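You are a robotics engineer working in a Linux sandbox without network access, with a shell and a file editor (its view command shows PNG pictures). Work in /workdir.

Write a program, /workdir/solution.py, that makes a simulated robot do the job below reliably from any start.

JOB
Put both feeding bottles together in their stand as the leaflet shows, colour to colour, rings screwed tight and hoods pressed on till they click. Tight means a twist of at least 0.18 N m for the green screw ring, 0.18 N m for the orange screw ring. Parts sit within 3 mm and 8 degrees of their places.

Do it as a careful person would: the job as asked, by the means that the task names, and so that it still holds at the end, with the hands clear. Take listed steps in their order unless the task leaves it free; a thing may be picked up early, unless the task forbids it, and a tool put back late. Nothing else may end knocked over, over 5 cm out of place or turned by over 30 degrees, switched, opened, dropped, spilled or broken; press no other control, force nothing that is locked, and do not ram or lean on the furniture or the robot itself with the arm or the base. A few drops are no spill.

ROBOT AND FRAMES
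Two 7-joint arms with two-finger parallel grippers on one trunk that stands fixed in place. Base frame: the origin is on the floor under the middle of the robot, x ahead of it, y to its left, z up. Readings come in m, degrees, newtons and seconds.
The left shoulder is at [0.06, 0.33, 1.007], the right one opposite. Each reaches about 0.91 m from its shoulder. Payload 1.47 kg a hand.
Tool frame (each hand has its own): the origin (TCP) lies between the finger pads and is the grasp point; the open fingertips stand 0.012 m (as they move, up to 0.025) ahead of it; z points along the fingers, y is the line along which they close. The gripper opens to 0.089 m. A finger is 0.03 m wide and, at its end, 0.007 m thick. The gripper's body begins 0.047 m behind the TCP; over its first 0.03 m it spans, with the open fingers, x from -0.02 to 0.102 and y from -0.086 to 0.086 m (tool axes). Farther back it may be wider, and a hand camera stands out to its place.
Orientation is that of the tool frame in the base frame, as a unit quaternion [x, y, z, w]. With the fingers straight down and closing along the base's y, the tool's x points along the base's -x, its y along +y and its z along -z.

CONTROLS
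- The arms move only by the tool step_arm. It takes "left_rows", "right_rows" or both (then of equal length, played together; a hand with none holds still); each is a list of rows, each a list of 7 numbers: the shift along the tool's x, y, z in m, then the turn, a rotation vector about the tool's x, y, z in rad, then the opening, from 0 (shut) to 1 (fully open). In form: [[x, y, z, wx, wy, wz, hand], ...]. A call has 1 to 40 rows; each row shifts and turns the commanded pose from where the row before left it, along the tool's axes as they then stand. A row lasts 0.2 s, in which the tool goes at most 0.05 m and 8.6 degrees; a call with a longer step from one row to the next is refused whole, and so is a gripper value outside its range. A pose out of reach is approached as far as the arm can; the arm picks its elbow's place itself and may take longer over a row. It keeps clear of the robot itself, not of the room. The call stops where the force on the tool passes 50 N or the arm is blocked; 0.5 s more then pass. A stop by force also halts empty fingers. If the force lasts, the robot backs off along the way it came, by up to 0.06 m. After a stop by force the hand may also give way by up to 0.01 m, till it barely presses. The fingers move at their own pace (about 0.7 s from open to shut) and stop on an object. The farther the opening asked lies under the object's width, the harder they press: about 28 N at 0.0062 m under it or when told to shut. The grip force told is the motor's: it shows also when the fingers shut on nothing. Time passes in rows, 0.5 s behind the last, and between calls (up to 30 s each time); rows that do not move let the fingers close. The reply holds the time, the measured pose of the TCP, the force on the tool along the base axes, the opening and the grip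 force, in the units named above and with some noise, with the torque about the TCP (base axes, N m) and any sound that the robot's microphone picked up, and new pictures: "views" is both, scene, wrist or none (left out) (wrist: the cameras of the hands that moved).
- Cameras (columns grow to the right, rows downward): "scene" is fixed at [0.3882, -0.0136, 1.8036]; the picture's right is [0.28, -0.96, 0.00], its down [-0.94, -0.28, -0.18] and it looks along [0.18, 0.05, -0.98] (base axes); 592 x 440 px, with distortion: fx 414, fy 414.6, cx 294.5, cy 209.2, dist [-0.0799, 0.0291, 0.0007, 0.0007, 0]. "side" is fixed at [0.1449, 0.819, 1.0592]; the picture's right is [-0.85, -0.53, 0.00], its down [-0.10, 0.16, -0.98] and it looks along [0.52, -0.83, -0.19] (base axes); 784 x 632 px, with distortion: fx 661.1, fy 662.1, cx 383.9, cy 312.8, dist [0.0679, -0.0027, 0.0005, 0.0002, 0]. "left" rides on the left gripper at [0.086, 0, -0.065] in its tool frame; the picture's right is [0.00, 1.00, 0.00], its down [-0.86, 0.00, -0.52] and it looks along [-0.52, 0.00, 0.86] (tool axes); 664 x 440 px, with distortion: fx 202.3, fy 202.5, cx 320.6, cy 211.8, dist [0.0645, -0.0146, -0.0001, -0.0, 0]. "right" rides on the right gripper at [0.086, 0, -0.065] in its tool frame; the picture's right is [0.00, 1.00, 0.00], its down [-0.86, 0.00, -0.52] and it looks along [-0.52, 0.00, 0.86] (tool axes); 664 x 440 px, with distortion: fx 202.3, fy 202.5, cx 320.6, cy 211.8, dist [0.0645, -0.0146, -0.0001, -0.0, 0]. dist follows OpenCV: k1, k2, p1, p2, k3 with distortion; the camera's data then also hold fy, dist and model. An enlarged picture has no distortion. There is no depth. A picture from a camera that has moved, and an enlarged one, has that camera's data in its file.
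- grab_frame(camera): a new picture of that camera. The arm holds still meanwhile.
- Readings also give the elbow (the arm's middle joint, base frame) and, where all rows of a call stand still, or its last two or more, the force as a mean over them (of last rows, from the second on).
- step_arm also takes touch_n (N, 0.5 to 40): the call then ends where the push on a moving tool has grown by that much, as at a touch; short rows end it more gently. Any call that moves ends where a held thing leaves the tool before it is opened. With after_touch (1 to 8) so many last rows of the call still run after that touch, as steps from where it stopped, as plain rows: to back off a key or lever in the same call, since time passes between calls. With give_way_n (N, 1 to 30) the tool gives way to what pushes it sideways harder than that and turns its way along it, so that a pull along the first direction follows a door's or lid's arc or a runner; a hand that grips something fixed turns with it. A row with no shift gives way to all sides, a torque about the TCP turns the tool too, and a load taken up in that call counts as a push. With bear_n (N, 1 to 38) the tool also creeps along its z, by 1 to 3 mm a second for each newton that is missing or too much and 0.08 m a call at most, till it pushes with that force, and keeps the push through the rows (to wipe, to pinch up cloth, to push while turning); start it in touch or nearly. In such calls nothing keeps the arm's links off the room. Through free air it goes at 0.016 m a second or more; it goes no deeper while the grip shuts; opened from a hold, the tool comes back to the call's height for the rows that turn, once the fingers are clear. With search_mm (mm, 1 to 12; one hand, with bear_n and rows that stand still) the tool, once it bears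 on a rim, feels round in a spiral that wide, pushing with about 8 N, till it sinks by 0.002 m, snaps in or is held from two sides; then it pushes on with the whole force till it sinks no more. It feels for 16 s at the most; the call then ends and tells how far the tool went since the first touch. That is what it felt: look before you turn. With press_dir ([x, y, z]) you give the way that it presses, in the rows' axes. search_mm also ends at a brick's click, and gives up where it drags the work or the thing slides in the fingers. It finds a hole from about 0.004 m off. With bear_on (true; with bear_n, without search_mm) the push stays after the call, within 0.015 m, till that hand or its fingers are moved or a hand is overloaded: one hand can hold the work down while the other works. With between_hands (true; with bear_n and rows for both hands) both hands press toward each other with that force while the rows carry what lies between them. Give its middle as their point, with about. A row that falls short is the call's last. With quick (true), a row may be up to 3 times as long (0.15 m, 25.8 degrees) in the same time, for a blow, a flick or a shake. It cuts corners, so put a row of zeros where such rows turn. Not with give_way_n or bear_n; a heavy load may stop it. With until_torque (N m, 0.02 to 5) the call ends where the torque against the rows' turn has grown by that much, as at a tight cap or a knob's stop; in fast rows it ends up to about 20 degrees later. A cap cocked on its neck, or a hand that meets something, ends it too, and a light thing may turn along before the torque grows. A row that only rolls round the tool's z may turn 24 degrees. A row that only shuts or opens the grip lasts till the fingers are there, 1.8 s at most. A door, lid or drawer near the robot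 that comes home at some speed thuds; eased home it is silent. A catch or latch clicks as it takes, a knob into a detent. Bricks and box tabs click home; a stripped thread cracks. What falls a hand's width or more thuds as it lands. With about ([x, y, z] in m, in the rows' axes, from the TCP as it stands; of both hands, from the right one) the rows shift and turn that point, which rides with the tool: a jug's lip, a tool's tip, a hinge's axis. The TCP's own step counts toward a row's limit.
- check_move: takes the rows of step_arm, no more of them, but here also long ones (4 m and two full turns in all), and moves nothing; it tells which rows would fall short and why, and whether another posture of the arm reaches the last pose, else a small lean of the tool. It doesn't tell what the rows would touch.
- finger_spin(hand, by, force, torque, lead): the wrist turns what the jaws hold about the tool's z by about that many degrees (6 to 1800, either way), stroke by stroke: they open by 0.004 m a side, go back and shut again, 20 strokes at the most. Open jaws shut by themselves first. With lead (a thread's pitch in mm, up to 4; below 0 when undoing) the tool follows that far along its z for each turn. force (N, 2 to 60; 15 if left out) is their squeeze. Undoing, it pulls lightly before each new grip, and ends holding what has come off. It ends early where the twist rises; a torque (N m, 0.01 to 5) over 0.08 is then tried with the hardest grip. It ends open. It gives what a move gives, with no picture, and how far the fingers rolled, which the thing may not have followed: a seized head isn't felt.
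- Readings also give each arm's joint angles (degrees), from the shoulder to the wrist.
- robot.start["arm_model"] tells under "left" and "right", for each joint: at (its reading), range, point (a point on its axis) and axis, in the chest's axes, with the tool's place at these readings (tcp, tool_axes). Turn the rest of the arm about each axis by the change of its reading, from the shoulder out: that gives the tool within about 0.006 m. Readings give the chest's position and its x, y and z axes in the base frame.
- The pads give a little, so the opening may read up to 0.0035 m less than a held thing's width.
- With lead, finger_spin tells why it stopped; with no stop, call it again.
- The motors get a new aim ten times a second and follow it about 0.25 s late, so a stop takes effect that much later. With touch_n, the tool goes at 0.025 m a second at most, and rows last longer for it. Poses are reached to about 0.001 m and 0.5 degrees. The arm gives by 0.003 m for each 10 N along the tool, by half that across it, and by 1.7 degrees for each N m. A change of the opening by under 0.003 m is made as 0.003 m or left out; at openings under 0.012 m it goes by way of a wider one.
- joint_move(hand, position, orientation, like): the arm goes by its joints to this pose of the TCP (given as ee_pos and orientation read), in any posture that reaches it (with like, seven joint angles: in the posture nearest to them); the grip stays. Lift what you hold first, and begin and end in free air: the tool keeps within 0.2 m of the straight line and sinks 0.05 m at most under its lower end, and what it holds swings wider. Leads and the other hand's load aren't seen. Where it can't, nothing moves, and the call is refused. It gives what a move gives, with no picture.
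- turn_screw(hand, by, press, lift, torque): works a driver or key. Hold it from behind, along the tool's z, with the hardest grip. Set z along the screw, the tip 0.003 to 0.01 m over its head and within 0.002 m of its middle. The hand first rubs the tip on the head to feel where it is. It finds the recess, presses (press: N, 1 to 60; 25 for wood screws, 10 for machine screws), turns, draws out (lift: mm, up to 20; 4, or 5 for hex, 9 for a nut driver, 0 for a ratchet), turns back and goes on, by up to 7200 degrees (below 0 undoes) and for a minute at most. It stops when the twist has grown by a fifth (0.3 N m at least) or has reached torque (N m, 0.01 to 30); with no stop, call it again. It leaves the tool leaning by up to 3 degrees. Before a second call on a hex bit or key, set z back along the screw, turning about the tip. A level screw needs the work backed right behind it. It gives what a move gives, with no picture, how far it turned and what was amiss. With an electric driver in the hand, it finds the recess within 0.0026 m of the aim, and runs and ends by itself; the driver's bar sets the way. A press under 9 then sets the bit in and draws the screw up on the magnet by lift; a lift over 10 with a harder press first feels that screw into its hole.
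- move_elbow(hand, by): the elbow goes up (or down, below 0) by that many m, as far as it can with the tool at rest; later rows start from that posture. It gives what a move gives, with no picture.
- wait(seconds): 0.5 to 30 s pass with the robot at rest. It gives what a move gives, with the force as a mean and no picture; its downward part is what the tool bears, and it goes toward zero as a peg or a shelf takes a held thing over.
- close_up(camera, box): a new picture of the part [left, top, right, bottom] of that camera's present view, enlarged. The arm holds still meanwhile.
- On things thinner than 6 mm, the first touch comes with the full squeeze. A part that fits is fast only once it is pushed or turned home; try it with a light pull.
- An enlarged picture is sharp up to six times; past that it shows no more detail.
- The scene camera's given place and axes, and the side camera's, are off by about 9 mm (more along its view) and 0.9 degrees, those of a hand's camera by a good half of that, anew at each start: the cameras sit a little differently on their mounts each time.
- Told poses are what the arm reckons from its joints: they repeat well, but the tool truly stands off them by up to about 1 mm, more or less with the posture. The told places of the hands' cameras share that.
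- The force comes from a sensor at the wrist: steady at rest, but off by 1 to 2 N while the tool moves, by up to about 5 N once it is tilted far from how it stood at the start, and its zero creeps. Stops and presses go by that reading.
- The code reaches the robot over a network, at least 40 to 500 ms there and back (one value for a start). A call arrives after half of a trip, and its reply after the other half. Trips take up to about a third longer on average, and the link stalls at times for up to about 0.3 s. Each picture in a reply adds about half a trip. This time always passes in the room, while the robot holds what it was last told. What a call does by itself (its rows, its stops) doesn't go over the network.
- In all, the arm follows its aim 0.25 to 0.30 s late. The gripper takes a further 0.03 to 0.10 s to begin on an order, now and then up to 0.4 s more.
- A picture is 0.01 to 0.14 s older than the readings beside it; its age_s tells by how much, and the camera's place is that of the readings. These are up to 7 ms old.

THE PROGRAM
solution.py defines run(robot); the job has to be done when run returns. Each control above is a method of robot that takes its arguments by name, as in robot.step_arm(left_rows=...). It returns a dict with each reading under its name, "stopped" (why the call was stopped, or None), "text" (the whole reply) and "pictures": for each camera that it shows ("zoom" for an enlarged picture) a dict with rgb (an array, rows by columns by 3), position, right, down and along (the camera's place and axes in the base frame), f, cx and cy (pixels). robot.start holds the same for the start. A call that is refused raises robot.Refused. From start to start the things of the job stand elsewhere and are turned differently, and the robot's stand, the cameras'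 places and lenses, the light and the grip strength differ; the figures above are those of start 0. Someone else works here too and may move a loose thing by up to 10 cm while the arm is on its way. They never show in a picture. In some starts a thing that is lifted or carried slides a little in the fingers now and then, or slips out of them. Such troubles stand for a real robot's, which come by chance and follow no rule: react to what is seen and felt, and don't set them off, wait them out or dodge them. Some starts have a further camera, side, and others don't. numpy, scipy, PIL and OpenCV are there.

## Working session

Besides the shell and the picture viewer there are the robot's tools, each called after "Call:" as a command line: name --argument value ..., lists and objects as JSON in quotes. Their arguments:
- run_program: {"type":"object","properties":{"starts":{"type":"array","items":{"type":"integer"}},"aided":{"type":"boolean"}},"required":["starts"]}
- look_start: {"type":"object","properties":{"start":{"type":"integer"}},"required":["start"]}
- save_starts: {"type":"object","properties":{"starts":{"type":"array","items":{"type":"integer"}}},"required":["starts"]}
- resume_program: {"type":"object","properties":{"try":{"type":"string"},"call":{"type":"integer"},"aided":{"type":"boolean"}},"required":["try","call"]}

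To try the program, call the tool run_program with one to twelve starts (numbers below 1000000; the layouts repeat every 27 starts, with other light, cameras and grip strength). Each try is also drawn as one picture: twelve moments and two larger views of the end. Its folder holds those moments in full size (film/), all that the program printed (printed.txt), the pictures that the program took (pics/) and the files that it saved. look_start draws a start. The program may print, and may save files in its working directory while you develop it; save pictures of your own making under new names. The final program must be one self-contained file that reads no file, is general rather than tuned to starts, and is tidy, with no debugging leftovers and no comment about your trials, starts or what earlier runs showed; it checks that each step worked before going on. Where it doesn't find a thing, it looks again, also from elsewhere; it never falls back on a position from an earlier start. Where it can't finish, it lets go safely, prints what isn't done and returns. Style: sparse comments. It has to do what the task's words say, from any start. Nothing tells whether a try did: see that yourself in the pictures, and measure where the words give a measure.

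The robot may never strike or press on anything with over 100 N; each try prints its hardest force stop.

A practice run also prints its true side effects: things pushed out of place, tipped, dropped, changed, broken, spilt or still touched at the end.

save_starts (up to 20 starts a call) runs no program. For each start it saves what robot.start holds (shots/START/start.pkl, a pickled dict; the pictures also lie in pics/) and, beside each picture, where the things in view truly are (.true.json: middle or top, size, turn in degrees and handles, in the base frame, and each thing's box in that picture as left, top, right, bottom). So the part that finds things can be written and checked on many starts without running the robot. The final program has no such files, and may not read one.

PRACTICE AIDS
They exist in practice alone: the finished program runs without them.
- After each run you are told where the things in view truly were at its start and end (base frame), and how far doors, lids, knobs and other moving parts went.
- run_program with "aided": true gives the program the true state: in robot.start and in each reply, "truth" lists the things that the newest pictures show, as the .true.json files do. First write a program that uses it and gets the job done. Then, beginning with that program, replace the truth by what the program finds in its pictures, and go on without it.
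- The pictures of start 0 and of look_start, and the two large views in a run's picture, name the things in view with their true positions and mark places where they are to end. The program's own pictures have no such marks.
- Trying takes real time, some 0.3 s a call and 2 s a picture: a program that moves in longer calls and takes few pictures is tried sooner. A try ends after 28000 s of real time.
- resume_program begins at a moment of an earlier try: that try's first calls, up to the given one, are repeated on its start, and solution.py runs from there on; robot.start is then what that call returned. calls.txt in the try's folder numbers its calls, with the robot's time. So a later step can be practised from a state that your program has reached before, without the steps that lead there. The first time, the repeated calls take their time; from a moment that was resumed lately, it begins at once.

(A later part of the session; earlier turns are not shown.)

```bash
cd /workdir; cat src/10_kin.py src/20_shapes.py
```

```text
"""Assemble two feeding bottles in their stand: bottles, vent tubes, teats, rings, hoods."""
import collections
import contextlib
import functools
import itertools

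import cv2
import numpy as np
from scipy import ndimage
from scipy.spatial import ConvexHull
from scipy.spatial.distance import cdist
from scipy.spatial.transform import Rotation

MM = 1e-3
TABLE = 0.74
HANDS = ("left", "right")
COLOURS = ("green", "orange")
X, Y, UP = np.eye(3)
FULL_OPENING = 0.0888


class Trouble(Exception):
    """A step did not work out."""


# ---------------------------------------------------------------- geometry

def unit(v):
    return v / np.maximum(np.linalg.norm(v, axis=-1, keepdims=True), 1e-12)


def turn(axis, degrees):
    return Rotation.from_rotvec(np.multiply.outer(np.radians(degrees), axis)).as_matrix()


def pose(position=(0, 0, 0), axes=np.eye(3)):
    position, axes = np.asarray(position, float), np.asarray(axes, float)
    T = np.zeros(np.broadcast_shapes(position.shape[:-1], axes.shape[:-2]) + (4, 4))
    T[..., :3, :3], T[..., :3, 3], T[..., 3, 3] = axes, position, 1
    return T


def shifted(T, by):
    return pose(T[..., :3, 3] + by, T[..., :3, :3])


def apply(T, points):
    return points @ np.swapaxes(T[..., :3, :3], -1, -2) + T[..., None, :3, 3]


def inverse(T):
    return np.linalg.inv(T)


def about(centre, axes):
    return pose(centre - axes @ centre, axes)


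def along(position, axis):
    """A pose whose z lies along the given axis."""
    z = unit(np.asarray(axis, float))
    y = unit(np.cross(z, X if abs(z[2]) > 0.9 else -UP))
    return pose(position, np.column_stack([np.cross(y, z), y, z]))


def angle(a, b):
    return np.degrees(np.arccos(np.clip(np.sum(unit(a) * unit(b), -1), -1, 1)))


def tool_axes(heading, lean=0.0):
    """Fingers down, hand camera behind the heading; lean swings the fingertips toward the heading."""
    return turn(UP, heading) @ turn(Y, -np.asarray(lean, float)) @ np.diag([-1.0, 1, -1])


def between(A, B, count):
    """Poses on the straight way from A to B, without A."""
    share = np.arange(1, count + 1)[:, None] / count
    spin = Rotation.from_matrix(A[:3, :3].T @ B[:3, :3]).as_rotvec()
    return pose(A[:3, 3] + share * (B[:3, 3] - A[:3, 3]),
                A[:3, :3] @ Rotation.from_rotvec(share * spin).as_matrix())


def line(A, B, step):
    degrees = np.degrees(Rotation.from_matrix(A[:3, :3].T @ B[:3, :3]).magnitude())
    return between(A, B, 1 + int(max(np.linalg.norm((B - A)[:3, 3]) / step, degrees / 7)))


# ---------------------------------------------------------------- the robot's body

def fingertip(width):
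    """How far the fingertips stand ahead of the TCP at this opening."""
    return np.sqrt(0.055 ** 2 - (width / 2 - 0.009) ** 2) - 0.030


def lattice(xs, ys, zs, radius):
    return np.array([(x, y, z, radius) for x in xs for y in ys for z in zs])


def with_radii(centres, radii):
    return np.concatenate([centres, np.broadcast_to(radii, centres.shape[:-1])[..., None]], -1)


def carried(T, spheres):
    return with_radii(apply(T, spheres[:, :3]), spheres[:, 3])


def apart(spheres, others):
    """The least gap between each set of spheres and the others."""
    flat = spheres.reshape(-1, 4)
    gaps = (cdist(flat[:, :3], others[:, :3]) - others[:, 3]).min(1) - flat[:, 3]
    return gaps.reshape(spheres.shape[:-1]).min(-1)


TRUNK = np.vstack([lattice([0.06], (-0.33, 0.33), (0.7, 0.8, 0.9), 0.08), lattice([0], [0], (0.05, 0.35), 0.22)])


def hand_spheres(width):
    """Rows of x, y, z, radius in the tool frame."""
    w, tip = width / 2 / MM, fingertip(width) / MM
    swing = np.arcsin((w - 9) / 55)
    knuckle = np.array([35 + 56 * np.sin(swing + 0.56), -91 + 56 * np.cos(swing + 0.56)])
    root, joint = np.array([35, -91]), np.array([w + 11, tip - 46])
    links = [a + s * (b - a) for a, b in ((root, knuckle), (joint, knuckle)) for s in (0.3, 0.6, 0.85)]
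    side = np.vstack([
        lattice((-12.8, -6.4, 0, 6.4, 12.8), [w + 3.2], tip - np.array([3.2, 11, 19, 28, 37]), 3.2),
        lattice((-4.5, 4.5), [w + 10], tip - np.array([12, 20, 28, 36]), 3.6),
        lattice((-7, 7), [joint[0]], [joint[1], joint[1] - 9], 8),
        [(0, y, z, 10) for y, z in links]])
    body = np.vstack([
        lattice((-14, 0, 14), (-41, -21, 0, 21, 41), [-58], 12),
        lattice((-11, 11), (-34, 0, 34), [-78], 19),
        lattice((-9, 9), (-27, 0, 27), (-104, -130), 27),
        lattice([-47], (-10, 10), (-90, -107), 13),
        lattice([89], [0], [-73], 22),
        [(45, 0, -111, 9), (58, 0, -102, 9), (71, 0, -92, 9)]])
    return np.vstack([side, side * (1, -1, 1, 1), body]) * MM


class Arm:
    """Kinematics of one arm, for whole batches of joint angles (radians)."""

    POSTURE = np.array([0, 0.05, 1, 0, 0.15, 0, 0.1])

    def __init__(self, start, hand):
        model = start["arm_model"][hand]
        chest = pose(start["chest position"], np.array(start["chest axes"]).T)
        self.at = np.radians(model["at"])
        self.low, self.high = np.radians(model["range"]).T
        self.points = apply(chest, np.array(model["point"]))
        self.axes = unit(np.array(model["axis"]) @ chest[:3, :3].T)
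        axes = Rotation.from_matrix(np.array(model["tool_axes"]).T).as_matrix()
        self.tool = chest @ pose(model["tcp"], axes)
        self.shoulder = self.points[1]
        self.cross = np.cross(np.eye(3), self.axes[:, None])
        shoulder, upper, elbow, wrist, flange = self.points[[1, 2, 3, 4, 6]]
        forearm = self.axes[4] * np.sign(self.axes[4] @ (elbow - wrist))
        links = [(2, shoulder + s * (upper - shoulder), 0.08) for s in (0, 0.35, 0.7)]
        links += [(3, elbow, 0.085)]
        links += [(4, wrist + s * forearm, 0.066) for s in (0.07, 0.14, 0.21, 0.28)]
        links += [(4, wrist + s * self.axes[5], 0.06) for s in (-0.045, 0, 0.045)]
        links += [(4, wrist + 0.07 * forearm + s * self.axes[5], 0.06) for s in (-0.04, 0.04)]
        links += [(5, flange - s * self.tool[:3, 2], 0.05) for s in (0.015, 0.055, 0.1)]
        self.link = np.array([link[0] for link in links])
        self.centres = np.array([link[1] for link in links])
        self.radii = np.array([link[2] for link in links])

    def frames(self, q):
        d = (q - self.at)[..., None, None]
        R = np.eye(3) + np.sin(d) * self.cross + (1 - np.cos(d)) * (self.cross @ self.cross)
        F = pose(self.points - (R @ self.points[..., None])[..., 0], R)
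        for j in range(1, 7):
            F[..., j, :, :] = F[..., j - 1, :, :] @ F[..., j, :, :]
        return F

    def forward(self, q):
        return self.frames(q)[..., 6, :, :] @ self.tool

    def spheres(self, q):
        F = self.frames(q)[..., self.link, :, :]
        return with_radii((F[..., :3, :3] @ self.centres[..., None])[..., 0] + F[..., :3, 3], self.radii)

    def stretch(self, tools):
        """How far the wrist is from the shoulder with the tool in these poses, at the least."""
        return np.linalg.norm(tools[..., :3, 3] - 0.247 * tools[..., :3, 2] - self.shoulder, axis=-1) - 0.076

    def slack(self, q):
        """Degrees left to the nearest joint limit."""
        return np.degrees(np.minimum(q - self.low, self.high - q).min(-1))

    def solve(self, goals, q, rounds=30, posture=True):
        """Joint angles for each goal, starting from q, and whether they reach it."""
        q = np.array(np.broadcast_to(q, (len(goals), 7)))
        for k in range(rounds + 1):
            F = self.frames(q)
            T = F[:, 6] @ self.tool
            spin = Rotation.from_matrix(goals[:, :3, :3] @ np.swapaxes(T[:, :3, :3], 1, 2)).as_rotvec()
            miss = np.hstack([goals[:, :3, 3] - T[:, :3, 3], 0.25 * spin])
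            if k == rounds:
                return q, np.linalg.norm(miss, axis=1) < 0.7 * MM
            axes = (F[..., :3, :3] @ self.axes[..., None])[..., 0]
            points = (F[..., :3, :3] @ self.points[..., None])[..., 0] + F[..., :3, 3]
            Jt = np.concatenate([np.cross(axes, T[:, None, :3, 3] - points), 0.25 * axes], 2)
            J = np.swapaxes(Jt, 1, 2)
            wish = np.zeros_like(q)
            if posture and k < rounds - 6:
                wish = np.clip(q, self.low + 0.5, self.high - 0.5) - q - 0.3 * self.POSTURE * q
            damping = 1e-5 + 0.05 * np.sum(miss ** 2, 1)
            rest = miss[..., None] - J @ wish[..., None]
            step = wish + (Jt @ np.linalg.solve(J @ Jt + damping[:, None, None] * np.eye(6), rest))[..., 0]
            step /= np.maximum(1, np.abs(step).max(1, keepdims=True) / 0.5)
            q = q + step
            if posture and k < rounds // 2:
                q[:, 6] = (q[:, 6] + np.pi) % (2 * np.pi) - np.pi
            q = np.clip(q, self.low, self.high)

    def postures(self, goals, wrists=(0,)):
        """Elbow-up solutions for the goals, one set for each seed of the forearm's roll."""
        out = goals[:, :3, 3] - 0.2 * goals[:, :3, 2] - self.shoulder
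        found = []
        for wrist in wrists:
            q = np.tile(np.radians([0, 15, 0, 100, wrist, 60, 0]), (len(goals), 1))
            q[:, 0] = np.arctan2(out[:, 1], out[:, 0]) * self.axes[0, 2]
            x = self.forward(q)[:, :3, :2]
            roll = np.arctan2(*np.einsum("nij,ni->jn", x, goals[:, :3, 0])[::-1])
            q[:, 6] = roll * (self.axes[6] @ self.tool[:3, 2])
            found.append(self.solve(goals, q))
        return np.concatenate([f[0] for f in found]), np.concatenate([f[1] for f in found])

    def follow(self, q, goals):
        """The joint path along which the arm itself would track the goals (steps, batch, 4, 4)."""
        path, good = [], np.ones(len(q), bool)
        for goal in goals:
            q, reached = self.solve(goal, q, 4, posture=False)
            good &= reached & (self.slack(q) > 3)
            path.append(q)
        return np.array(path), good


# ---------------------------------------------------------------- shapes and things

def sample(image, uv):
    """Bilinear lookup at any array of (column, row) places."""
    flat = uv.reshape(-1, 2).astype(np.float32)
    padded = np.zeros((len(flat) // 256 + 1, 256, 2), np.float32)
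    padded.reshape(-1, 2)[:len(flat)] = flat
    found = cv2.remap(image, padded, None, cv2.INTER_LINEAR, borderMode=cv2.BORDER_REPLICATE)
    return found.reshape(-1, *image.shape[2:])[:len(flat)].reshape(uv.shape[:-1] + image.shape[2:])


class Lathe:
    """A solid of revolution about z. The profile's rows are r, z in mm and the paint from there on."""

    CELL, BORDER = 0.5 * MM, 0.03

    def __init__(self, *profile):
        self.paints = np.array([row[2] for row in itertools.accumulate(
            profile, lambda last, row: row if len(row) == 3 else (*row, last[2]))])
        self.starts = np.array([row[:2] for row in profile]) * MM
        self.steps = np.roll(self.starts, -1, 0) - self.starts
        self.normals = unit(self.steps[:, ::-1] * (1, -1))
        self.radius, self.height = self.starts.max(0)
        self.reach = np.hypot(self.radius, self.height / 2)
        self.real = self.starts[:, 0] + self.steps[:, 0] / 2 > 0
        r, z = np.meshgrid(np.arange(0, self.radius + self.BORDER, self.CELL),
                           np.arange(-self.BORDER, self.height + self.BORDER, self.CELL))
        offset = np.stack([r, z], -1)[..., None, :] - self.starts
        share = np.clip(np.sum(offset * self.steps, -1) / np.sum(self.steps ** 2, -1), 0, 1)
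        gaps = np.where(self.real, np.linalg.norm(offset - share[..., None] * self.steps, axis=-1), 1)
        level = (offset[..., 1] < 0) != (offset[..., 1] < self.steps[:, 1])
        behind = np.sum(offset * self.normals, -1) * self.steps[:, 1] < 0
        inside = np.sum(level & behind & self.real, -1) % 2
        self.field = (gaps.min(-1) * (1 - 2 * inside)).astype(np.float32)
        self.nearest = gaps.argmin(-1)
        self.balance = np.sum(inside * r * z) / np.sum(inside * r)
        rz = np.vstack([np.linspace(a, a + step, int(np.linalg.norm(step) / 0.012) + 1, endpoint=False)
                        for a, step, normal in zip(self.starts, self.steps, self.normals) if normal[0] >= 0])
        self.cloud = np.vstack([np.insert(rz, 1, 0, 1) @ turn(UP, degrees) for degrees in range(0, 360, 30)])

    def cells(self, points):
        return np.stack([np.hypot(points[..., 0], points[..., 1]), points[..., 2] + self.BORDER], -1) / self.CELL

    def distance(self, points):
        cells = self.cells(points)
        within = np.clip(cells, 0, np.array(self.field.shape[::-1]) - 1)
        return sample(self.field, within) + 0.7 * self.CELL * np.linalg.norm(cells - within, axis=-1)

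    def paint(self, points):
        r, z = np.clip(np.rint(self.cells(points)).astype(int), 0, np.array(self.field.shape[::-1]) - 1).T
        return self.paints[self.nearest[z, r]]

    def outline(self, eye):
        """Points on the rims and flanks that show as edges from the eye: place, tangent, outward side, paint."""
        def spun(rz, azimuth):
            r, z, azimuth = np.broadcast_arrays(rz[..., 0], rz[..., 1], azimuth)
            return np.stack([r * np.cos(azimuth), r * np.sin(azimuth), z], -1).reshape(-1, 3)

        found = []
        for i in np.flatnonzero(self.real):
            start, step, normal = self.starts[i], self.steps[i], self.normals[i]
            graze = (start @ normal - normal[1] * eye[2]) / (normal[0] * np.hypot(*eye[:2]) + 1e-12)
            count = int(np.linalg.norm(step) / (2.5 * MM))
            if abs(graze) < 1 and count and normal[0] > 0:
                places = start + step * (np.arange(count)[:, None] + 0.5) / count
                azimuth = np.arctan2(eye[1], eye[0]) + np.arccos(graze) * np.array([[-1], [1]])
                found.append((spun(places, azimuth), spun(step + 0 * places, azimuth),
                              spun(normal + 0 * places, azimuth), [self.paints[i]] * (2 * count)))
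            azimuth = np.arange(0, 2 * np.pi, 2.5 * MM / max(start[0], MM))
            rim, before = spun(start, azimuth), self.normals[i - 1]
            faces = [np.sum(spun(n, azimuth) * (eye - rim), 1) > 0 for n in (before, normal)]
            if before[0] * normal[1] - before[1] * normal[0] > 0.05 and start[0] > 0:
                edge, side = faces[0] != faces[1], before + normal
                paint = np.where(faces[0], self.paints[i - 1], self.paints[i])
            else:
                edge = faces[0] & faces[1] & ({self.paints[i - 1], self.paints[i]} == {"own", "white"})
                side, paint = step * (1 if self.paints[i] == "white" else -1), np.full(len(rim), "own")
            found.append((rim[edge], np.cross(UP, rim)[edge], spun(side, azimuth)[edge], paint[edge]))
        return [np.concatenate(column) for column in zip(*found)]


class Blocks:
    """A union of boxes; the rows are their middles and sizes in mm."""

    def __init__(self, *rows):
        rows = np.array(rows) * MM
        self.middles, self.halves = rows[:, :3], rows[:, 3:] / 2
        corner = (np.abs(self.middles) + self.halves).max(0)
        self.radius, self.height = np.hypot(*corner[:2]), corner[2]
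        self.reach, self.balance = np.hypot(self.radius, self.height / 2), self.height
        self.cloud = np.vstack(self.middles + self.halves * lattice(*[(-1, 1)] * 3, 0)[:, None, :3])

    def distance(self, points):
        beyond = np.abs(points[..., None, :] - self.middles) - self.halves
        return (np.linalg.norm(np.maximum(beyond, 0), axis=-1) + np.minimum(beyond.max(-1), 0)).min(-1)

    def paint(self, points):
        return np.full(len(points), "white")


SHAPES = {
    "bottle": Lathe((0, 0, "own"), (25.5, 0), (27, 2), (27, 10.5, "white"), (27, 80.5, "own"), (27, 91.5, "white"),
                    (24, 99), (19.5, 103), (19.5, 110), (20.5, 110.1), (20.5, 118), (17.5, 118), (17.5, 3), (0, 3)),
    "vent tube": Lathe((0, 0, "own"), (3.5, 0), (3.5, 44), (16, 54), (16, 59), (20.5, 59), (20.5, 62), (10, 62),
                       (10, 73.5), (8.5, 75), (0, 75)),
    "teat": Lathe((14, 0, "own"), (20, 0), (20, 2), (15.5, 2), (15.5, 16.5), (12.5, 23), (5.3, 29), (5.3, 34),
                  (6.3, 37), (3.5, 42), (0, 42), (0, 24), (14, 15)),
    "screw ring": Lathe((21, 0, "own"), (26, 0), (27.3, 1.5), (27.3, 13), (24, 14), (24, 20), (23, 21),
                        (16.3, 21), (16.3, 18), (21, 18)),
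    "hood": Lathe((24.6, 0, "own"), (27.4, 0), (27.4, 29), (22, 44), (17, 50), (0, 50), (0, 48), (16, 48), (24.6, 29)),
    "socket": Lathe((28, 8, "own"), (33.5, 8), (32.2, 34), (28.9, 34)),
    "plate": Blocks((0, 0, 4, 180, 88, 8)),
    "rack": Blocks((0, 0, 2, 132, 72, 4), (0, 0, 67, 120, 50, 4), (-58, 0, 34, 4, 50, 68), (58, 0, 34, 4, 50, 68)),
}
PAINTS = {"vent tube": "blue", "teat": "tan"}
# The leaflet's steps, each with the height over the table at which the part's foot comes to rest.
SEATS = {"bottle": 0.010, "vent tube": 0.068, "teat": 0.131, "screw ring": 0.1215, "hood": 0.131}
PITCH, THREAD = 4 * MM, 6 * MM


class Thing:
    def __init__(self, kind, colour, T=None):
        self.kind, self.colour, self.shape, self.pose = kind, colour, SHAPES[kind], T

    def __str__(self):
        return f"{self.colour} {self.kind}"

    @property
    def foot(self):
        return self.pose[:3, 3]

    @property
    def axis(self):
        return self.pose[:3, 2]

    @property
    def middle(self):
        return self.foot + self.axis * self.shape.height / 2

    def at(self, T):
        return Thing(self.kind, self.colour, T)

    def local(self, points):
        return (points - self.foot) @ inverse(self.pose[:3, :3]).T

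    def distance(self, points):
        return self.shape.distance(self.local(points))

    def outline(self, view):
        points, tangents, sides, paints = self.shape.outline(self.local(view.eye))
        axes = self.pose[:3, :3].T
        return apply(self.pose, points), tangents @ axes, sides @ axes, np.where(paints == "own", self.colour, paints)


def gap_to(things, points, within):
    """Distance from the points to the nearest of the things, told only up to `within`."""
    gap = np.array(np.broadcast_to(within, points.shape[:-1]), float)
    for thing in things:
        near = np.sum((points - thing.middle) ** 2, -1) < (thing.shape.reach + within) ** 2
        if near.any():
            gap[near] = np.minimum(gap[near], thing.distance(points[near]))
    return gap
```

```bash
cd /workdir; cat src/70_plan.py src/80_job.py
```

```text
# ---------------------------------------------------------------- choosing grasps

PAD, PLAY, RISE, LIFT = 0.0153, 0.01, 0.13, 0.08
WRISTS = (0, -100, 100)
ROLLS = pose(axes=turn(UP, np.arange(0, -360, -15)))
# A grasp: the width that is gripped, the opening to ask for, and the tool's poses on the part (roll, variant).
Grasp = collections.namedtuple("Grasp", "width order grips")
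Plan = collections.namedtuple("Plan", "cost hand grasp grip joints")


def grip_poses(width, floor, tilts, inset=1):
    """Tool poses on a part, tilted from its axis (camera up), with the pads' lowest corner at the floor's height."""
    tilts = np.asarray(tilts, float)
    axes, side = tool_axes(0, -tilts), np.sign(tilts)
    corner = np.column_stack([-side * PAD, 0 * side, np.full(len(side), fingertip(width))])
    inward = np.column_stack([side * np.interp(abs(tilts), (0, 30), (PAD, 0.006)), 0 * side,
                              -np.interp(abs(tilts), (45, 90), (0.004, 0.012))])
    offset = axes @ corner[..., None] + inset * (axes @ inward[..., None]) * np.array([[1], [1], [0]])
    return ROLLS[:, None] @ pose(floor * UP - offset[..., 0], axes)


def grasp_of(width, order, floors, tilts=range(-30, 91, 15), **options):
    return Grasp(width, order, np.concatenate([grip_poses(width, floor, tilts, **options) for floor in floors], 1))


GRASPS = {"bottle": grasp_of(0.054, 0.046, [0.056]),
          "vent tube": grasp_of(0.02, 0.009, [0.0635]),
          "teat": grasp_of(0.031, 0.024, [0.0045]),
          "screw ring": grasp_of(0.0546, 0.046, [0.0025]),
          "hood": grasp_of(0.0548, 0.0485, [0.004])}
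BY_STEM = Grasp(0.007, 0, ROLLS[:, None] @ np.array([
    pose((0, 0, 0.028), tool_axes(0, tilt)) @ pose((0, 0, depth - fingertip(0.007)))
    for tilt in (-105, -90, -75, 75, 90, 105) for depth in (0.005, 0.008)]))
HOLDING = grasp_of(0.054, 0.044, (0.029, 0.037), (65, 75, 85))
SCREWING = grasp_of(0.0546, 0.046, [-0.002], range(-15, 46, 15))
PRESSING = grasp_of(0.013, 0.013, [SHAPES["hood"].height], range(0, 46, 15), inset=0)


def squeeze(room):
    return np.where(room < 2 * MM, np.inf, 40 * ramp(room, 12 * MM, 2 * MM) ** 2)


def posture_cost(rig, hand, q, but):
    arm, links = hand.arm, hand.arm.spheres(q)[..., 3:, :]
    room = np.min([rig.scene.room(links, but), headroom(links), apart(links, TRUNK)], 0)
    return (squeeze(room / 2) + 25 * ramp(arm.slack(q), 25, 0) ** 2 + 25 * ramp(np.degrees(q[..., 3]), 55, 25) ** 2
            + np.abs(q[..., [2, 4, 6]]) @ (2, 1, 1))


def rate(rig, hand, tools, width, rise, but):
    """The cost of coming straight down into each tool pose, and the joint angles from which that way begins."""
    shape, tools, arm = tools.shape[:-2], tools.reshape(-1, 4, 4), hand.arm
    lean = angle(tools[:, :3, 2], -UP)
    cost, joints = np.where((lean < 100) & (arm.stretch(tools) < 0.645), 0.15 * lean, np.inf), np.zeros((len(tools), 7))
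    live = np.flatnonzero(np.isfinite(cost))
    if len(live):
        shut = carried(tools[live], hand_spheres(width))
        lifts = rise * np.linspace(0, 1, 9)[:, None, None] ** 1.7 * UP
        swept = carried(shifted(tools[live], lifts), hand_spheres(width + PLAY))
        room = np.minimum(rig.scene.room(swept, but, 12 * MM).min(0), rig.scene.room(shut, but, 12 * MM))
        cost[live] += squeeze(room) + squeeze(4 * headroom(shut))
    live = np.flatnonzero(np.isfinite(cost))
    if len(live):
        tops, reached = arm.postures(shifted(tools[live], rise * UP), WRISTS)
        path, good = arm.follow(tops, shifted(np.tile(tools[live], (len(WRISTS), 1, 1)),
                                              rise * np.linspace(1, 0, 4)[:, None, None] * UP))
        strain = np.where(reached & good, posture_cost(rig, hand, path, but).max(0), np.inf).reshape(len(WRISTS), -1)
        cost[live] += strain.min(0)
        joints[live] = tops.reshape(len(WRISTS), -1, 7)[strain.argmin(0), np.arange(len(live))]
    return cost.reshape(shape), joints.reshape(*shape, 7)


def cheapest(rig, hand, grasp, grips, cost, joints):
    """The plan of least cost; after a setback chance has a say, so that the next try differs."""
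    cost = cost + rig.chance(cost.shape)
    best = np.unravel_index(np.argmin(cost), cost.shape)
    return Plan(cost[best], hand, grasp, grips[best], joints[best])


def seat_pose(part, stack):
    return pose((*stack[min(1, len(stack) - 1)].foot[:2], TABLE + SEATS[part.kind]))


def seated(part, stack, within):
    miss = part.middle - part.at(seat_pose(part, stack)).middle
    return max(np.hypot(*miss[:2]), abs(miss[2])) < within and angle(part.axis, UP) < 6


def drop_height(part, stack):
    """How far the part has to go down to its seat from just above the stack."""
    return max(thing.foot[2] + thing.shape.height for thing in stack) + 0.012 - TABLE - SEATS[part.kind]


def plan_pick(rig, hand, part, grasp, stack=None):
    """How to take the part; if a stack is given, so that the same hand can seat it there."""
    cost, joints = rate(rig, hand, part.pose @ grasp.grips, grasp.width, RISE, [part])
    usable = np.isfinite(cost).any(0)
    if stack and usable.any():
        tools = seat_pose(part, stack) @ grasp.grips[:, usable]
        cost[:, usable] += rate(rig, hand, tools, grasp.width, LIFT, [part, *stack])[0].min(0)
    return cheapest(rig, hand, grasp, grasp.grips, cost, joints)


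def best(plans):
    return min(plans, key=lambda plan: plan.cost)


def plan_transfer(rig, part, stack):
    return best(plan_pick(rig, hand, part, GRASPS[part.kind], stack) for hand in rig.hands)


def plan_put(rig, hand, stack):
    """A free place on the table for the part in the hand, from which it is easily brought to the stack."""
    part, scene, options = hand.held, rig.scene, []
    spots = GRID[::4, ::4].reshape(-1, 3)
    spots = spots[(spots[:, :2] @ scene.area[:, :2].T + scene.area[:, 2]).max(1) < -0.01]
    room = np.minimum(scene.room(with_radii(spots[:, None] + 0.015 * UP, 0), [part], 0.09), 0.09)
    wish = np.linalg.norm(spots[:, :2] - (0.5, part.foot[1] / 3), axis=1) - 6 * room + rig.chance(len(spots)) / 100
    present = part.pose
    while len(options) < 6 and np.isfinite(wish).any():
        spot = spots[wish.argmin()]
        wish[np.linalg.norm(spots - spot, axis=1) < 0.07] = np.inf
        for way in resting_ways(part.shape):
            if way[2, 2] > -0.5:
                places = pose(spot - TABLE * UP) @ ROLLS[:, None] @ way @ (ROLLS if way[2, 2] < 0.99 else ROLLS[:1])
                cost, joints = rate(rig, hand, places @ inverse(hand.grip), hand.grasp.width, RISE, [part])
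                for roll in np.argsort(cost.min(1))[:12:4]:
                    plan = cheapest(rig, hand, hand.grasp, places[roll], cost[roll], joints[roll])
                    if np.isfinite(plan.cost):
                        part.pose = plan.grip
                        options.append(plan._replace(cost=plan.cost + min(plan_transfer(rig, part, stack).cost, 200)))
                        part.pose = present
    if not options:
        raise Trouble(f"there is no place to put the {part} down")
    return best(options)


def plan_hold(rig, stack):
    """A side grasp on the bottle for one hand, and a stroke round the ring for the other that keeps clear of it."""
    bottle, ring, holds, grips = stack[1], stack[-1], HOLDING.grips, SCREWING.grips
    found = np.inf, None, None, 0
    for holder in rig.hands:
        screwer = rig.other(holder)
        hold_cost, hold_joints = rate(rig, holder, bottle.pose @ holds, HOLDING.width, RISE + 0.02, stack)
        tools = shifted(pose(ring.foot) @ grips, -THREAD * UP)
        cost, joints = rate(rig, screwer, tools, SCREWING.width, RISE, stack)
        for steps in (6, 3):
            strokes = np.array([np.roll(tools, -k, 0) for k in range(steps + 1)])
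            stroke_cost = np.max([np.roll(cost, -k, 0) for k in range(steps + 1)], 0) + 8 * (6 - steps)
            live = np.isfinite(stroke_cost)
            if not live.any():
                continue
            way = np.concatenate([shifted(strokes[0, live], RISE * np.array([2, 1])[:, None, None] / 3 * UP), strokes[:, live]])
            path, good = screwer.arm.follow(joints[live], way)
            stroke_cost = np.where(good, stroke_cost[live] + posture_cost(rig, screwer, path, stack).max(0) / 2, np.inf)
            jaws, links = carried(way, hand_spheres(SCREWING.width + PLAY)), screwer.arm.spheres(path)
            for flat in np.argsort(hold_cost, None)[:25]:
                hold = np.unravel_index(flat, hold_cost.shape)
                worth = np.flatnonzero(hold_cost[hold] + stroke_cost < found[0])
                if len(worth):
                    tool = bottle.pose @ holds[hold]
                    q = holder.arm.solve(tool[None], hold_joints[hold], 10, posture=False)[0][0]
                    fingers, arm = carried(tool, hand_spheres(HOLDING.width)), holder.arm.spheres(q)
                    room = np.min([apart(jaws[:, worth], fingers), apart(jaws[:, worth], arm) / 3,
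                                   apart(links[:, worth], np.vstack([fingers, arm])) / 4], (0, 1))
                    total = hold_cost[hold] + stroke_cost[worth] + squeeze(room) + rig.chance(room.shape)
                    if total.min() < found[0]:
                        k = worth[total.argmin()]
                        found = (total.min(), Plan(hold_cost[hold], holder, HOLDING, holds[hold], hold_joints[hold]),
                                 Plan(stroke_cost[k], screwer, SCREWING, grips[live][k], joints[live][k]), 15 * steps)
    if found[1] is None:
        raise Trouble(f"the two hands find no room at the {bottle}")
    return found[1:]


# ---------------------------------------------------------------- the job

OUTLOOKS = (((0.69, 0.12, 1.07), 6), ((0.70, 0.38, 1.07), 6), ((0.47, 0.35, 1.05), 24), ((0.47, 0.09, 1.05), 24))
TIGHT = 0.28


class Job:
    def __init__(self, robot):
        self.scene = Scene()
        self.rig = Rig(robot, self.scene)
        self.done = []

    def survey(self):
        """Look over the whole table for the things that have yet to be found, and map the rest."""
        rig, scene, views = self.rig, self.scene, []
        for hand in rig.hands:
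            rig.park(rig.other(hand))
            if hand.camera is MOUNT:
                rig.calibrate(hand)
            for place, tilt in OUTLOOKS:
                rig.travel(hand, hand.posture(place + np.clip(rig.chance(3) / 100, (-0.04, -0.04, 0), (0.01, 0.04, 0.02)), tilt))
                views.append(rig.view(hand, [100, 0, 540, 292]))
        if scene.rack.pose is None:
            locate([scene.rack], views, scene.things(), slice(1))
        for ways in (slice(1), slice(1, None)):
            locate(scene.missing(), views, scene.things(), ways)
        if scene.missing():
            raise Trouble(f"the {scene.missing()[0]} is not to be seen")
        scene.set_plate()
        scene.set_clutter(clutter_heights(views, scene.things()))
        if scene.area is None:
            scene.area = ConvexHull([thing.middle[:2] for thing in scene.things()]).equations

    def pinpoint(self, hand, part, margin):
        """Find a loose part again near its place."""
        view, others = self.rig.look(hand, [part], margin), self.scene.things(part)
        found, support = refine(part, [view], others)
        if support < 0.75:
            score, motion = settle([part], [view], others, margin / 2, abs(part.axis[2]) < 0.99)
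            found, support = max(refine(part.at(motion @ part.pose), [view], others), (found, support), key=lambda f: f[1])
        if support < 0.45:
            part.pose = None
            locate([part], [view], others, slice(None))
            raise Trouble(f"the {part} is not where it was")
        moved = np.linalg.norm(found.middle - part.middle) > 7 * MM or angle(found.axis, part.axis) > 12
        part.pose = found.pose
        if moved:
            raise Trouble(f"the {part} has moved")

    def regard(self, view, stack):
        """Find the stack's axis again in a picture; tells whether that worked."""
        base = stack[min(1, len(stack) - 1)]
        others = self.scene.things(base)
        found, support = refine(base, [view], others, 2)
        if support > 0.5:
            for thing in stack:
                thing.pose = shifted(thing.pose, found.foot - base.foot) if thing is not base else thing.pose
            base.pose = found.pose
        return support > 0.5

    def feel(self, hand, view):
        """Find how the part sits in the fingers, where it can only slide and swing between the pads."""
        axes, others = hand.pose[:3, :3] @ turn(X, -90), self.scene.things(hand.held)
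        squash = min(1, hand.opening / hand.grasp.width) if hand.held.kind == "teat" else 1
        part = hand.held.at(about(hand.held.middle, axes @ np.diag([1, 1, squash]) @ axes.T) @ hand.held.pose)
        found, support = fit_thing(part, [view], others, (0.5, 0.5, 0.3, 0.3, 0.3, 1), axes=axes, spans=(1, 0.6))
        if support < 0.7:
            pivot, motion = hand.pose[:3, 3] + 0.015 * hand.pose[:3, 2], np.eye(4)
            for turns, span in ((range(-32, 33, 8), 0.02), ((-4, 0, 4), 0.005)):
                motion = search([part.at(motion @ part.pose)], [view], others, pivot, turns, span, axes)[1] @ motion
            slid = max((fit_thing(trial, [view], others, (3, 3, 0.5, 0.3, 0.3, 8), axes=axes)
                        for trial in (part, part.at(motion @ part.pose))), key=lambda fitted: fitted[1])
            if slid[1] > support + 0.12:
                found, support = slid
        if support < 0.4:
            raise Trouble(f"the {part} is not seen in the fingers")
        hand.held.pose = found.pose @ inverse(part.pose) @ hand.held.pose
        hand.grip = inverse(hand.pose) @ hand.held.pose

    def vantage(self, hand, joints, stack):
        """Go to the posture, or to one near it from which the hand's camera sees the stack better."""
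        rig, base, tool = self.rig, stack[min(1, len(stack) - 1)], hand.arm.forward(joints)
        across = unit(tool[:3, 1] * (1, 1, 0))
        tools = shifted(tool, np.array([0 * UP, 0.09 * across, -0.09 * across, 0.09 * across + 0.05 * UP,
                                        -0.09 * across + 0.05 * UP, 0.06 * UP]))
        postures, reached = hand.arm.solve(tools, joints, 10, posture=False)
        seen = np.zeros(len(tools))
        for k in np.flatnonzero(reached & (rig.clearance(hand, postures) > 0.01)):
            load = [hand.held.at(tools[k] @ hand.grip)] if hand.held else []
            others = self.scene.things(base, hand.held) + load
            seen[k] = len(visible_outline(base, rig.sight(hand, tools[k]), others)[0]) * (1.7 if k == 0 else 1)
        rig.travel(hand, postures[seen.argmax()])
        view = rig.look(hand, stack[-2:] + [base] + [hand.held] * bool(hand.held))
        if hand.held:
            self.feel(hand, view)
        if not self.regard(view, stack):
            raise Trouble(f"the {base} is not where it was")
        return view

    def grip(self, hand, grasp, thing):
        self.rig.jaws(hand, grasp.order)
        if not -0.007 < hand.opening - grasp.width < 0.003 or hand.opening < grasp.order + MM:
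            raise Trouble(f"the fingers did not close on the {thing}")

    def let_go(self, hand, rise):
        hand.held = None
        self.rig.jaws(hand, min(hand.opening + PLAY + 2 * MM, FULL_OPENING))
        self.rig.slide(hand, shifted(hand.pose, rise * UP), 0.015)

    def pick(self, plan, part):
        rig, hand = self.rig, plan.hand
        rig.park(rig.other(hand))
        rig.jaws(hand, plan.grasp.width + PLAY)
        rig.travel(hand, plan.joints)
        self.pinpoint(hand, part, 0.05)
        tool = part.pose @ plan.grip
        top = apply(part.pose, part.shape.cloud)[:, 2].max() - TABLE
        rig.slide(hand, shifted(tool, UP * (top + 0.012 - headroom(carried(tool, hand.spheres())))), 0.005, touch_n=5)
        self.pinpoint(hand, part, 0.012)
        tool = part.pose @ plan.grip
        rig.slide(hand, shifted(tool, UP * (hand.aim - tool)[2, 3]))
        rig.slide(hand, tool, 0.003, touch_n=4)
        self.grip(hand, plan.grasp, part)
        hand.held, hand.grasp, hand.grip = part, plan.grasp, inverse(hand.pose) @ part.pose
        hand.grip[1, 3] = inverse(plan.grip)[1, 3]
        rig.slide(hand, shifted(tool, 0.03 * UP), 0.005, touch_n=6)
        rig.slide(hand, shifted(tool, 0.07 * UP), 0.015)
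        self.feel(hand, rig.look(hand, [part]))

    def put_down(self, hand, stack):
        rig, part = self.rig, hand.held
        plan = plan_put(rig, hand, stack)
        rig.travel(hand, plan.joints)
        self.feel(hand, rig.look(hand, [part]))
        tool = plan.grip @ inverse(hand.grip)
        rig.slide(hand, shifted(tool, 0.1 * UP))
        rig.lower(hand, shifted(tool, -MM * UP), 0.006)
        if (hand.pose - tool)[2, 3] > 0.005:
            raise Trouble(f"something is in the way of the {part}")
        self.let_go(hand, RISE)

    def relocate(self, part, stack):
        """Move a part that cannot be taken straight to its seat to a better place."""
        grasps = [GRASPS[part.kind]] + [BY_STEM] * (part.kind == "vent tube")
        plan = best(plan_pick(self.rig, hand, part, grasp) for hand in self.rig.hands for grasp in grasps)
        if np.isinf(plan.cost):
            raise Trouble(f"no hand can take the {part}")
        self.pick(plan, part)
        self.put_down(plan.hand, stack)

    def seat(self, hand, stack):
        rig, part = self.rig, hand.held
        rise = drop_height(part, stack)
        grips = ROLLS @ inverse(hand.grip)
        plan = cheapest(rig, hand, hand.grasp, ROLLS, *rate(
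            rig, hand, seat_pose(part, stack) @ grips, hand.grasp.width, LIFT, [part, *stack]))
        if np.isinf(plan.cost):
            self.put_down(hand, stack)
            raise Trouble(f"the {part} had to be put down")
        self.vantage(hand, plan.joints, stack)

        def tool(height):
            return shifted(seat_pose(part, stack) @ plan.grip @ inverse(hand.grip), height * UP)

        rig.slide(hand, shifted(tool(rise), UP * max(0, (hand.aim - tool(rise))[2, 3])))
        rig.slide(hand, tool(rise))
        view = rig.look(hand, [part, *stack[-2:]])
        self.feel(hand, view)
        self.regard(view, stack)
        rig.slide(hand, tool(rise - 0.004))
        for _ in range(3):
            touched = rig.lower(hand, tool(-0.007), 0.022)
            self.feel(hand, rig.look(hand, [part]))
            if touched and seated(part, stack, 3.5 * MM):
                break
        else:
            rig.slide(hand, shifted(hand.pose, rise * UP), 0.005)
            raise Trouble(f"the {part} did not go down onto its seat")
        self.let_go(hand, LIFT)
        self.inspect(hand, part, stack)

    def inspect(self, hand, part, stack):
        """See that a part just let go sits on its seat; from then on it belongs to the stack."""
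        view, part.pose = self.rig.look(hand, [part]), seat_pose(part, stack)
        found, support = fit_thing(part, [view], self.scene.things(part), (1.5, 1.5, 1.5, 2, 2, 0))
        if support < 0.45 or not seated(found, stack, 3.5 * MM):
            part.pose = found.pose if support > 0.6 else None
            raise Trouble(f"the {part} does not sit right")
        self.scene.loose.remove(part)
        stack.append(part)

    def add(self, kind, colour):
        """Bring a part of this kind onto the stack of this colour."""
        rig, stack = self.rig, self.scene.stacks[colour]
        hand = next((hand for hand in rig.hands if hand.held), None)
        if not hand:
            parts = [part for part in self.scene.loose if (part.kind, part.colour) == (kind, PAINTS.get(kind, colour))]
            plan, part = min(((plan_transfer(rig, part, stack), part) for part in parts), key=lambda pair: pair[0].cost)
            if plan.cost > 45:
                self.relocate(part, stack)
                plan = plan_transfer(rig, part, stack)
            if np.isinf(plan.cost):
                raise Trouble(f"no hand can bring the {part} to the stand")
            hand = plan.hand
            self.pick(plan, part)
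        self.seat(hand, stack)

    def reach(self, plan, thing, stack, rise):
        """Look at the stack and come down to the planned pose on one of its things."""
        rig, hand = self.rig, plan.hand
        rig.jaws(hand, plan.grasp.width + PLAY)
        self.vantage(hand, plan.joints, stack)
        tool = pose(thing.foot) @ plan.grip
        rig.slide(hand, shifted(tool, UP * (hand.aim - tool)[2, 3]))
        rig.slide(hand, shifted(tool, rise * UP), 0.005, touch_n=5)

    def tighten(self, colour):
        rig, stack = self.rig, self.scene.stacks[colour]
        bottle, ring = stack[1], stack[-1]
        hold, screw, stroke = plan_hold(rig, stack)
        holder, hand = hold.hand, screw.hand
        rig.park(hand)
        self.reach(hold, bottle, stack, 0)
        self.grip(holder, HOLDING, bottle)
        self.reach(screw, ring, stack, 0)

        def tool(degrees):
            return pose(ring.foot - UP * PITCH * degrees / 360, turn(UP, -degrees)) @ screw.grip

        def twist():
            return (hand.torque + np.cross(hand.pose[:3, 3] - ring.foot, hand.force))[2]

        snug = False
        for _ in range(1100 // stroke):
            self.grip(hand, SCREWING, ring)
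            slack, turned = twist(), 0
            while turned < stroke - 2 and twist() - slack < TIGHT:
                way = [turned + 2] if snug else np.append(np.arange(turned + 5, stroke, 5), stroke)
                stopped = rig.play(hand, [tool(degrees) for degrees in way], until_torque=5 if snug else 0.1)
                turned = np.degrees(Rotation.from_matrix(tool(0)[:3, :3].T @ hand.pose[:3, :3]).magnitude()) if stopped else way[-1]
                snug = twist() - slack > 0.1
            tight = twist() - slack >= TIGHT
            lowest = TABLE + SEATS[ring.kind] - THREAD
            sunk = min(PITCH * turned / 360, ring.foot[2] - lowest)
            rig.jaws(hand, SCREWING.width + PLAY)
            if tight:
                break
            rig.play(hand, [shifted(tool(degrees), -sunk * UP) for degrees in np.linspace(turned, 0, 2 + int(turned / 7.5))[1:]])
            ring.pose = shifted(ring.pose, -sunk * UP)
        else:
            raise Trouble(f"the {ring} does not get tight")
        ring.pose[2, 3] = lowest
        rig.slide(hand, shifted(hand.pose, RISE * UP), 0.015)
        rig.park(hand)
        self.let_go(holder, RISE + 0.02)

    def press(self, colour):
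        rig, stack = self.rig, self.scene.stacks[colour]
        hood = stack[-1]
        plan = best(cheapest(rig, hand, PRESSING, PRESSING.grips, *rate(
            rig, hand, hood.pose @ PRESSING.grips, PRESSING.width, 0.04, stack)) for hand in rig.hands)
        if np.isinf(plan.cost):
            raise Trouble(f"no hand can press the {hood}")
        hand = plan.hand
        rig.park(rig.other(hand))
        self.reach(plan, hood, stack, 0.015)
        rig.jaws(hand, PRESSING.order)
        free = hand.force[2]
        rig.sounds.clear()
        rig.lower(hand, shifted(hand.aim, -0.02 * UP), 0.02)
        for _ in range(20):
            if any("snap" in sound for sound in rig.sounds) or hand.force[2] - free > 42:
                break
            rig.play(hand, line(hand.aim, shifted(hand.aim, -1.2 * MM * UP), MM))
        rig.slide(hand, shifted(hand.pose, 0.04 * UP), 0.005)
        if not any("snap" in sound for sound in rig.sounds):
            raise Trouble(f"the {hood} did not click")

    def recover(self):
        """After a setback: let go of all but a loose part that is still held, and get clear."""
        rig = self.rig
        for hand in sorted(rig.hands, key=lambda hand: -hand.pose[2, 3]):
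            if hand.held and not -0.007 < hand.opening - hand.grasp.width < 0.003:
                hand.held.pose = hand.held = None
            if not hand.held and hand.order < hand.opening - 2 * MM:
                rig.jaws(hand, min(hand.opening + PLAY, FULL_OPENING))
            rise = 0.2 - headroom(carried(hand.pose, hand.spheres()))
            if rise > 0:
                rig.play(hand, line(hand.aim, shifted(hand.pose, rise * UP), 0.01))
                hand.aim = hand.pose

    def persist(self, step, *arguments):
        for self.rig.setbacks in range(6):
            try:
                if self.rig.setbacks:
                    self.recover()
                if self.scene.missing():
                    self.survey()
                return step(*arguments)
            except Trouble as trouble:
                reason = trouble
        raise reason

    def steps(self):
        for kind in SEATS:
            for colour in COLOURS:
                yield f"{kind} on the {colour} side", self.add, kind, colour
                if kind == "hood":
                    yield f"{colour} hood pressed on", self.press, colour
            if kind == "screw ring":
                for colour in COLOURS:
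                    yield f"{colour} ring screwed tight", self.tighten, colour


def run(robot):
    job = Job(robot)
    steps = list(job.steps())
    try:
        while steps:
            job.persist(*steps[0][1:])
            steps.pop(0)
    except Trouble as trouble:
        print(f"Gave up: {trouble}. Not done: {'; '.join(step[0] for step in steps)}.")
        job.recover()
    for hand in job.rig.hands:
        with contextlib.suppress(Trouble):
            job.rig.park(hand)
```

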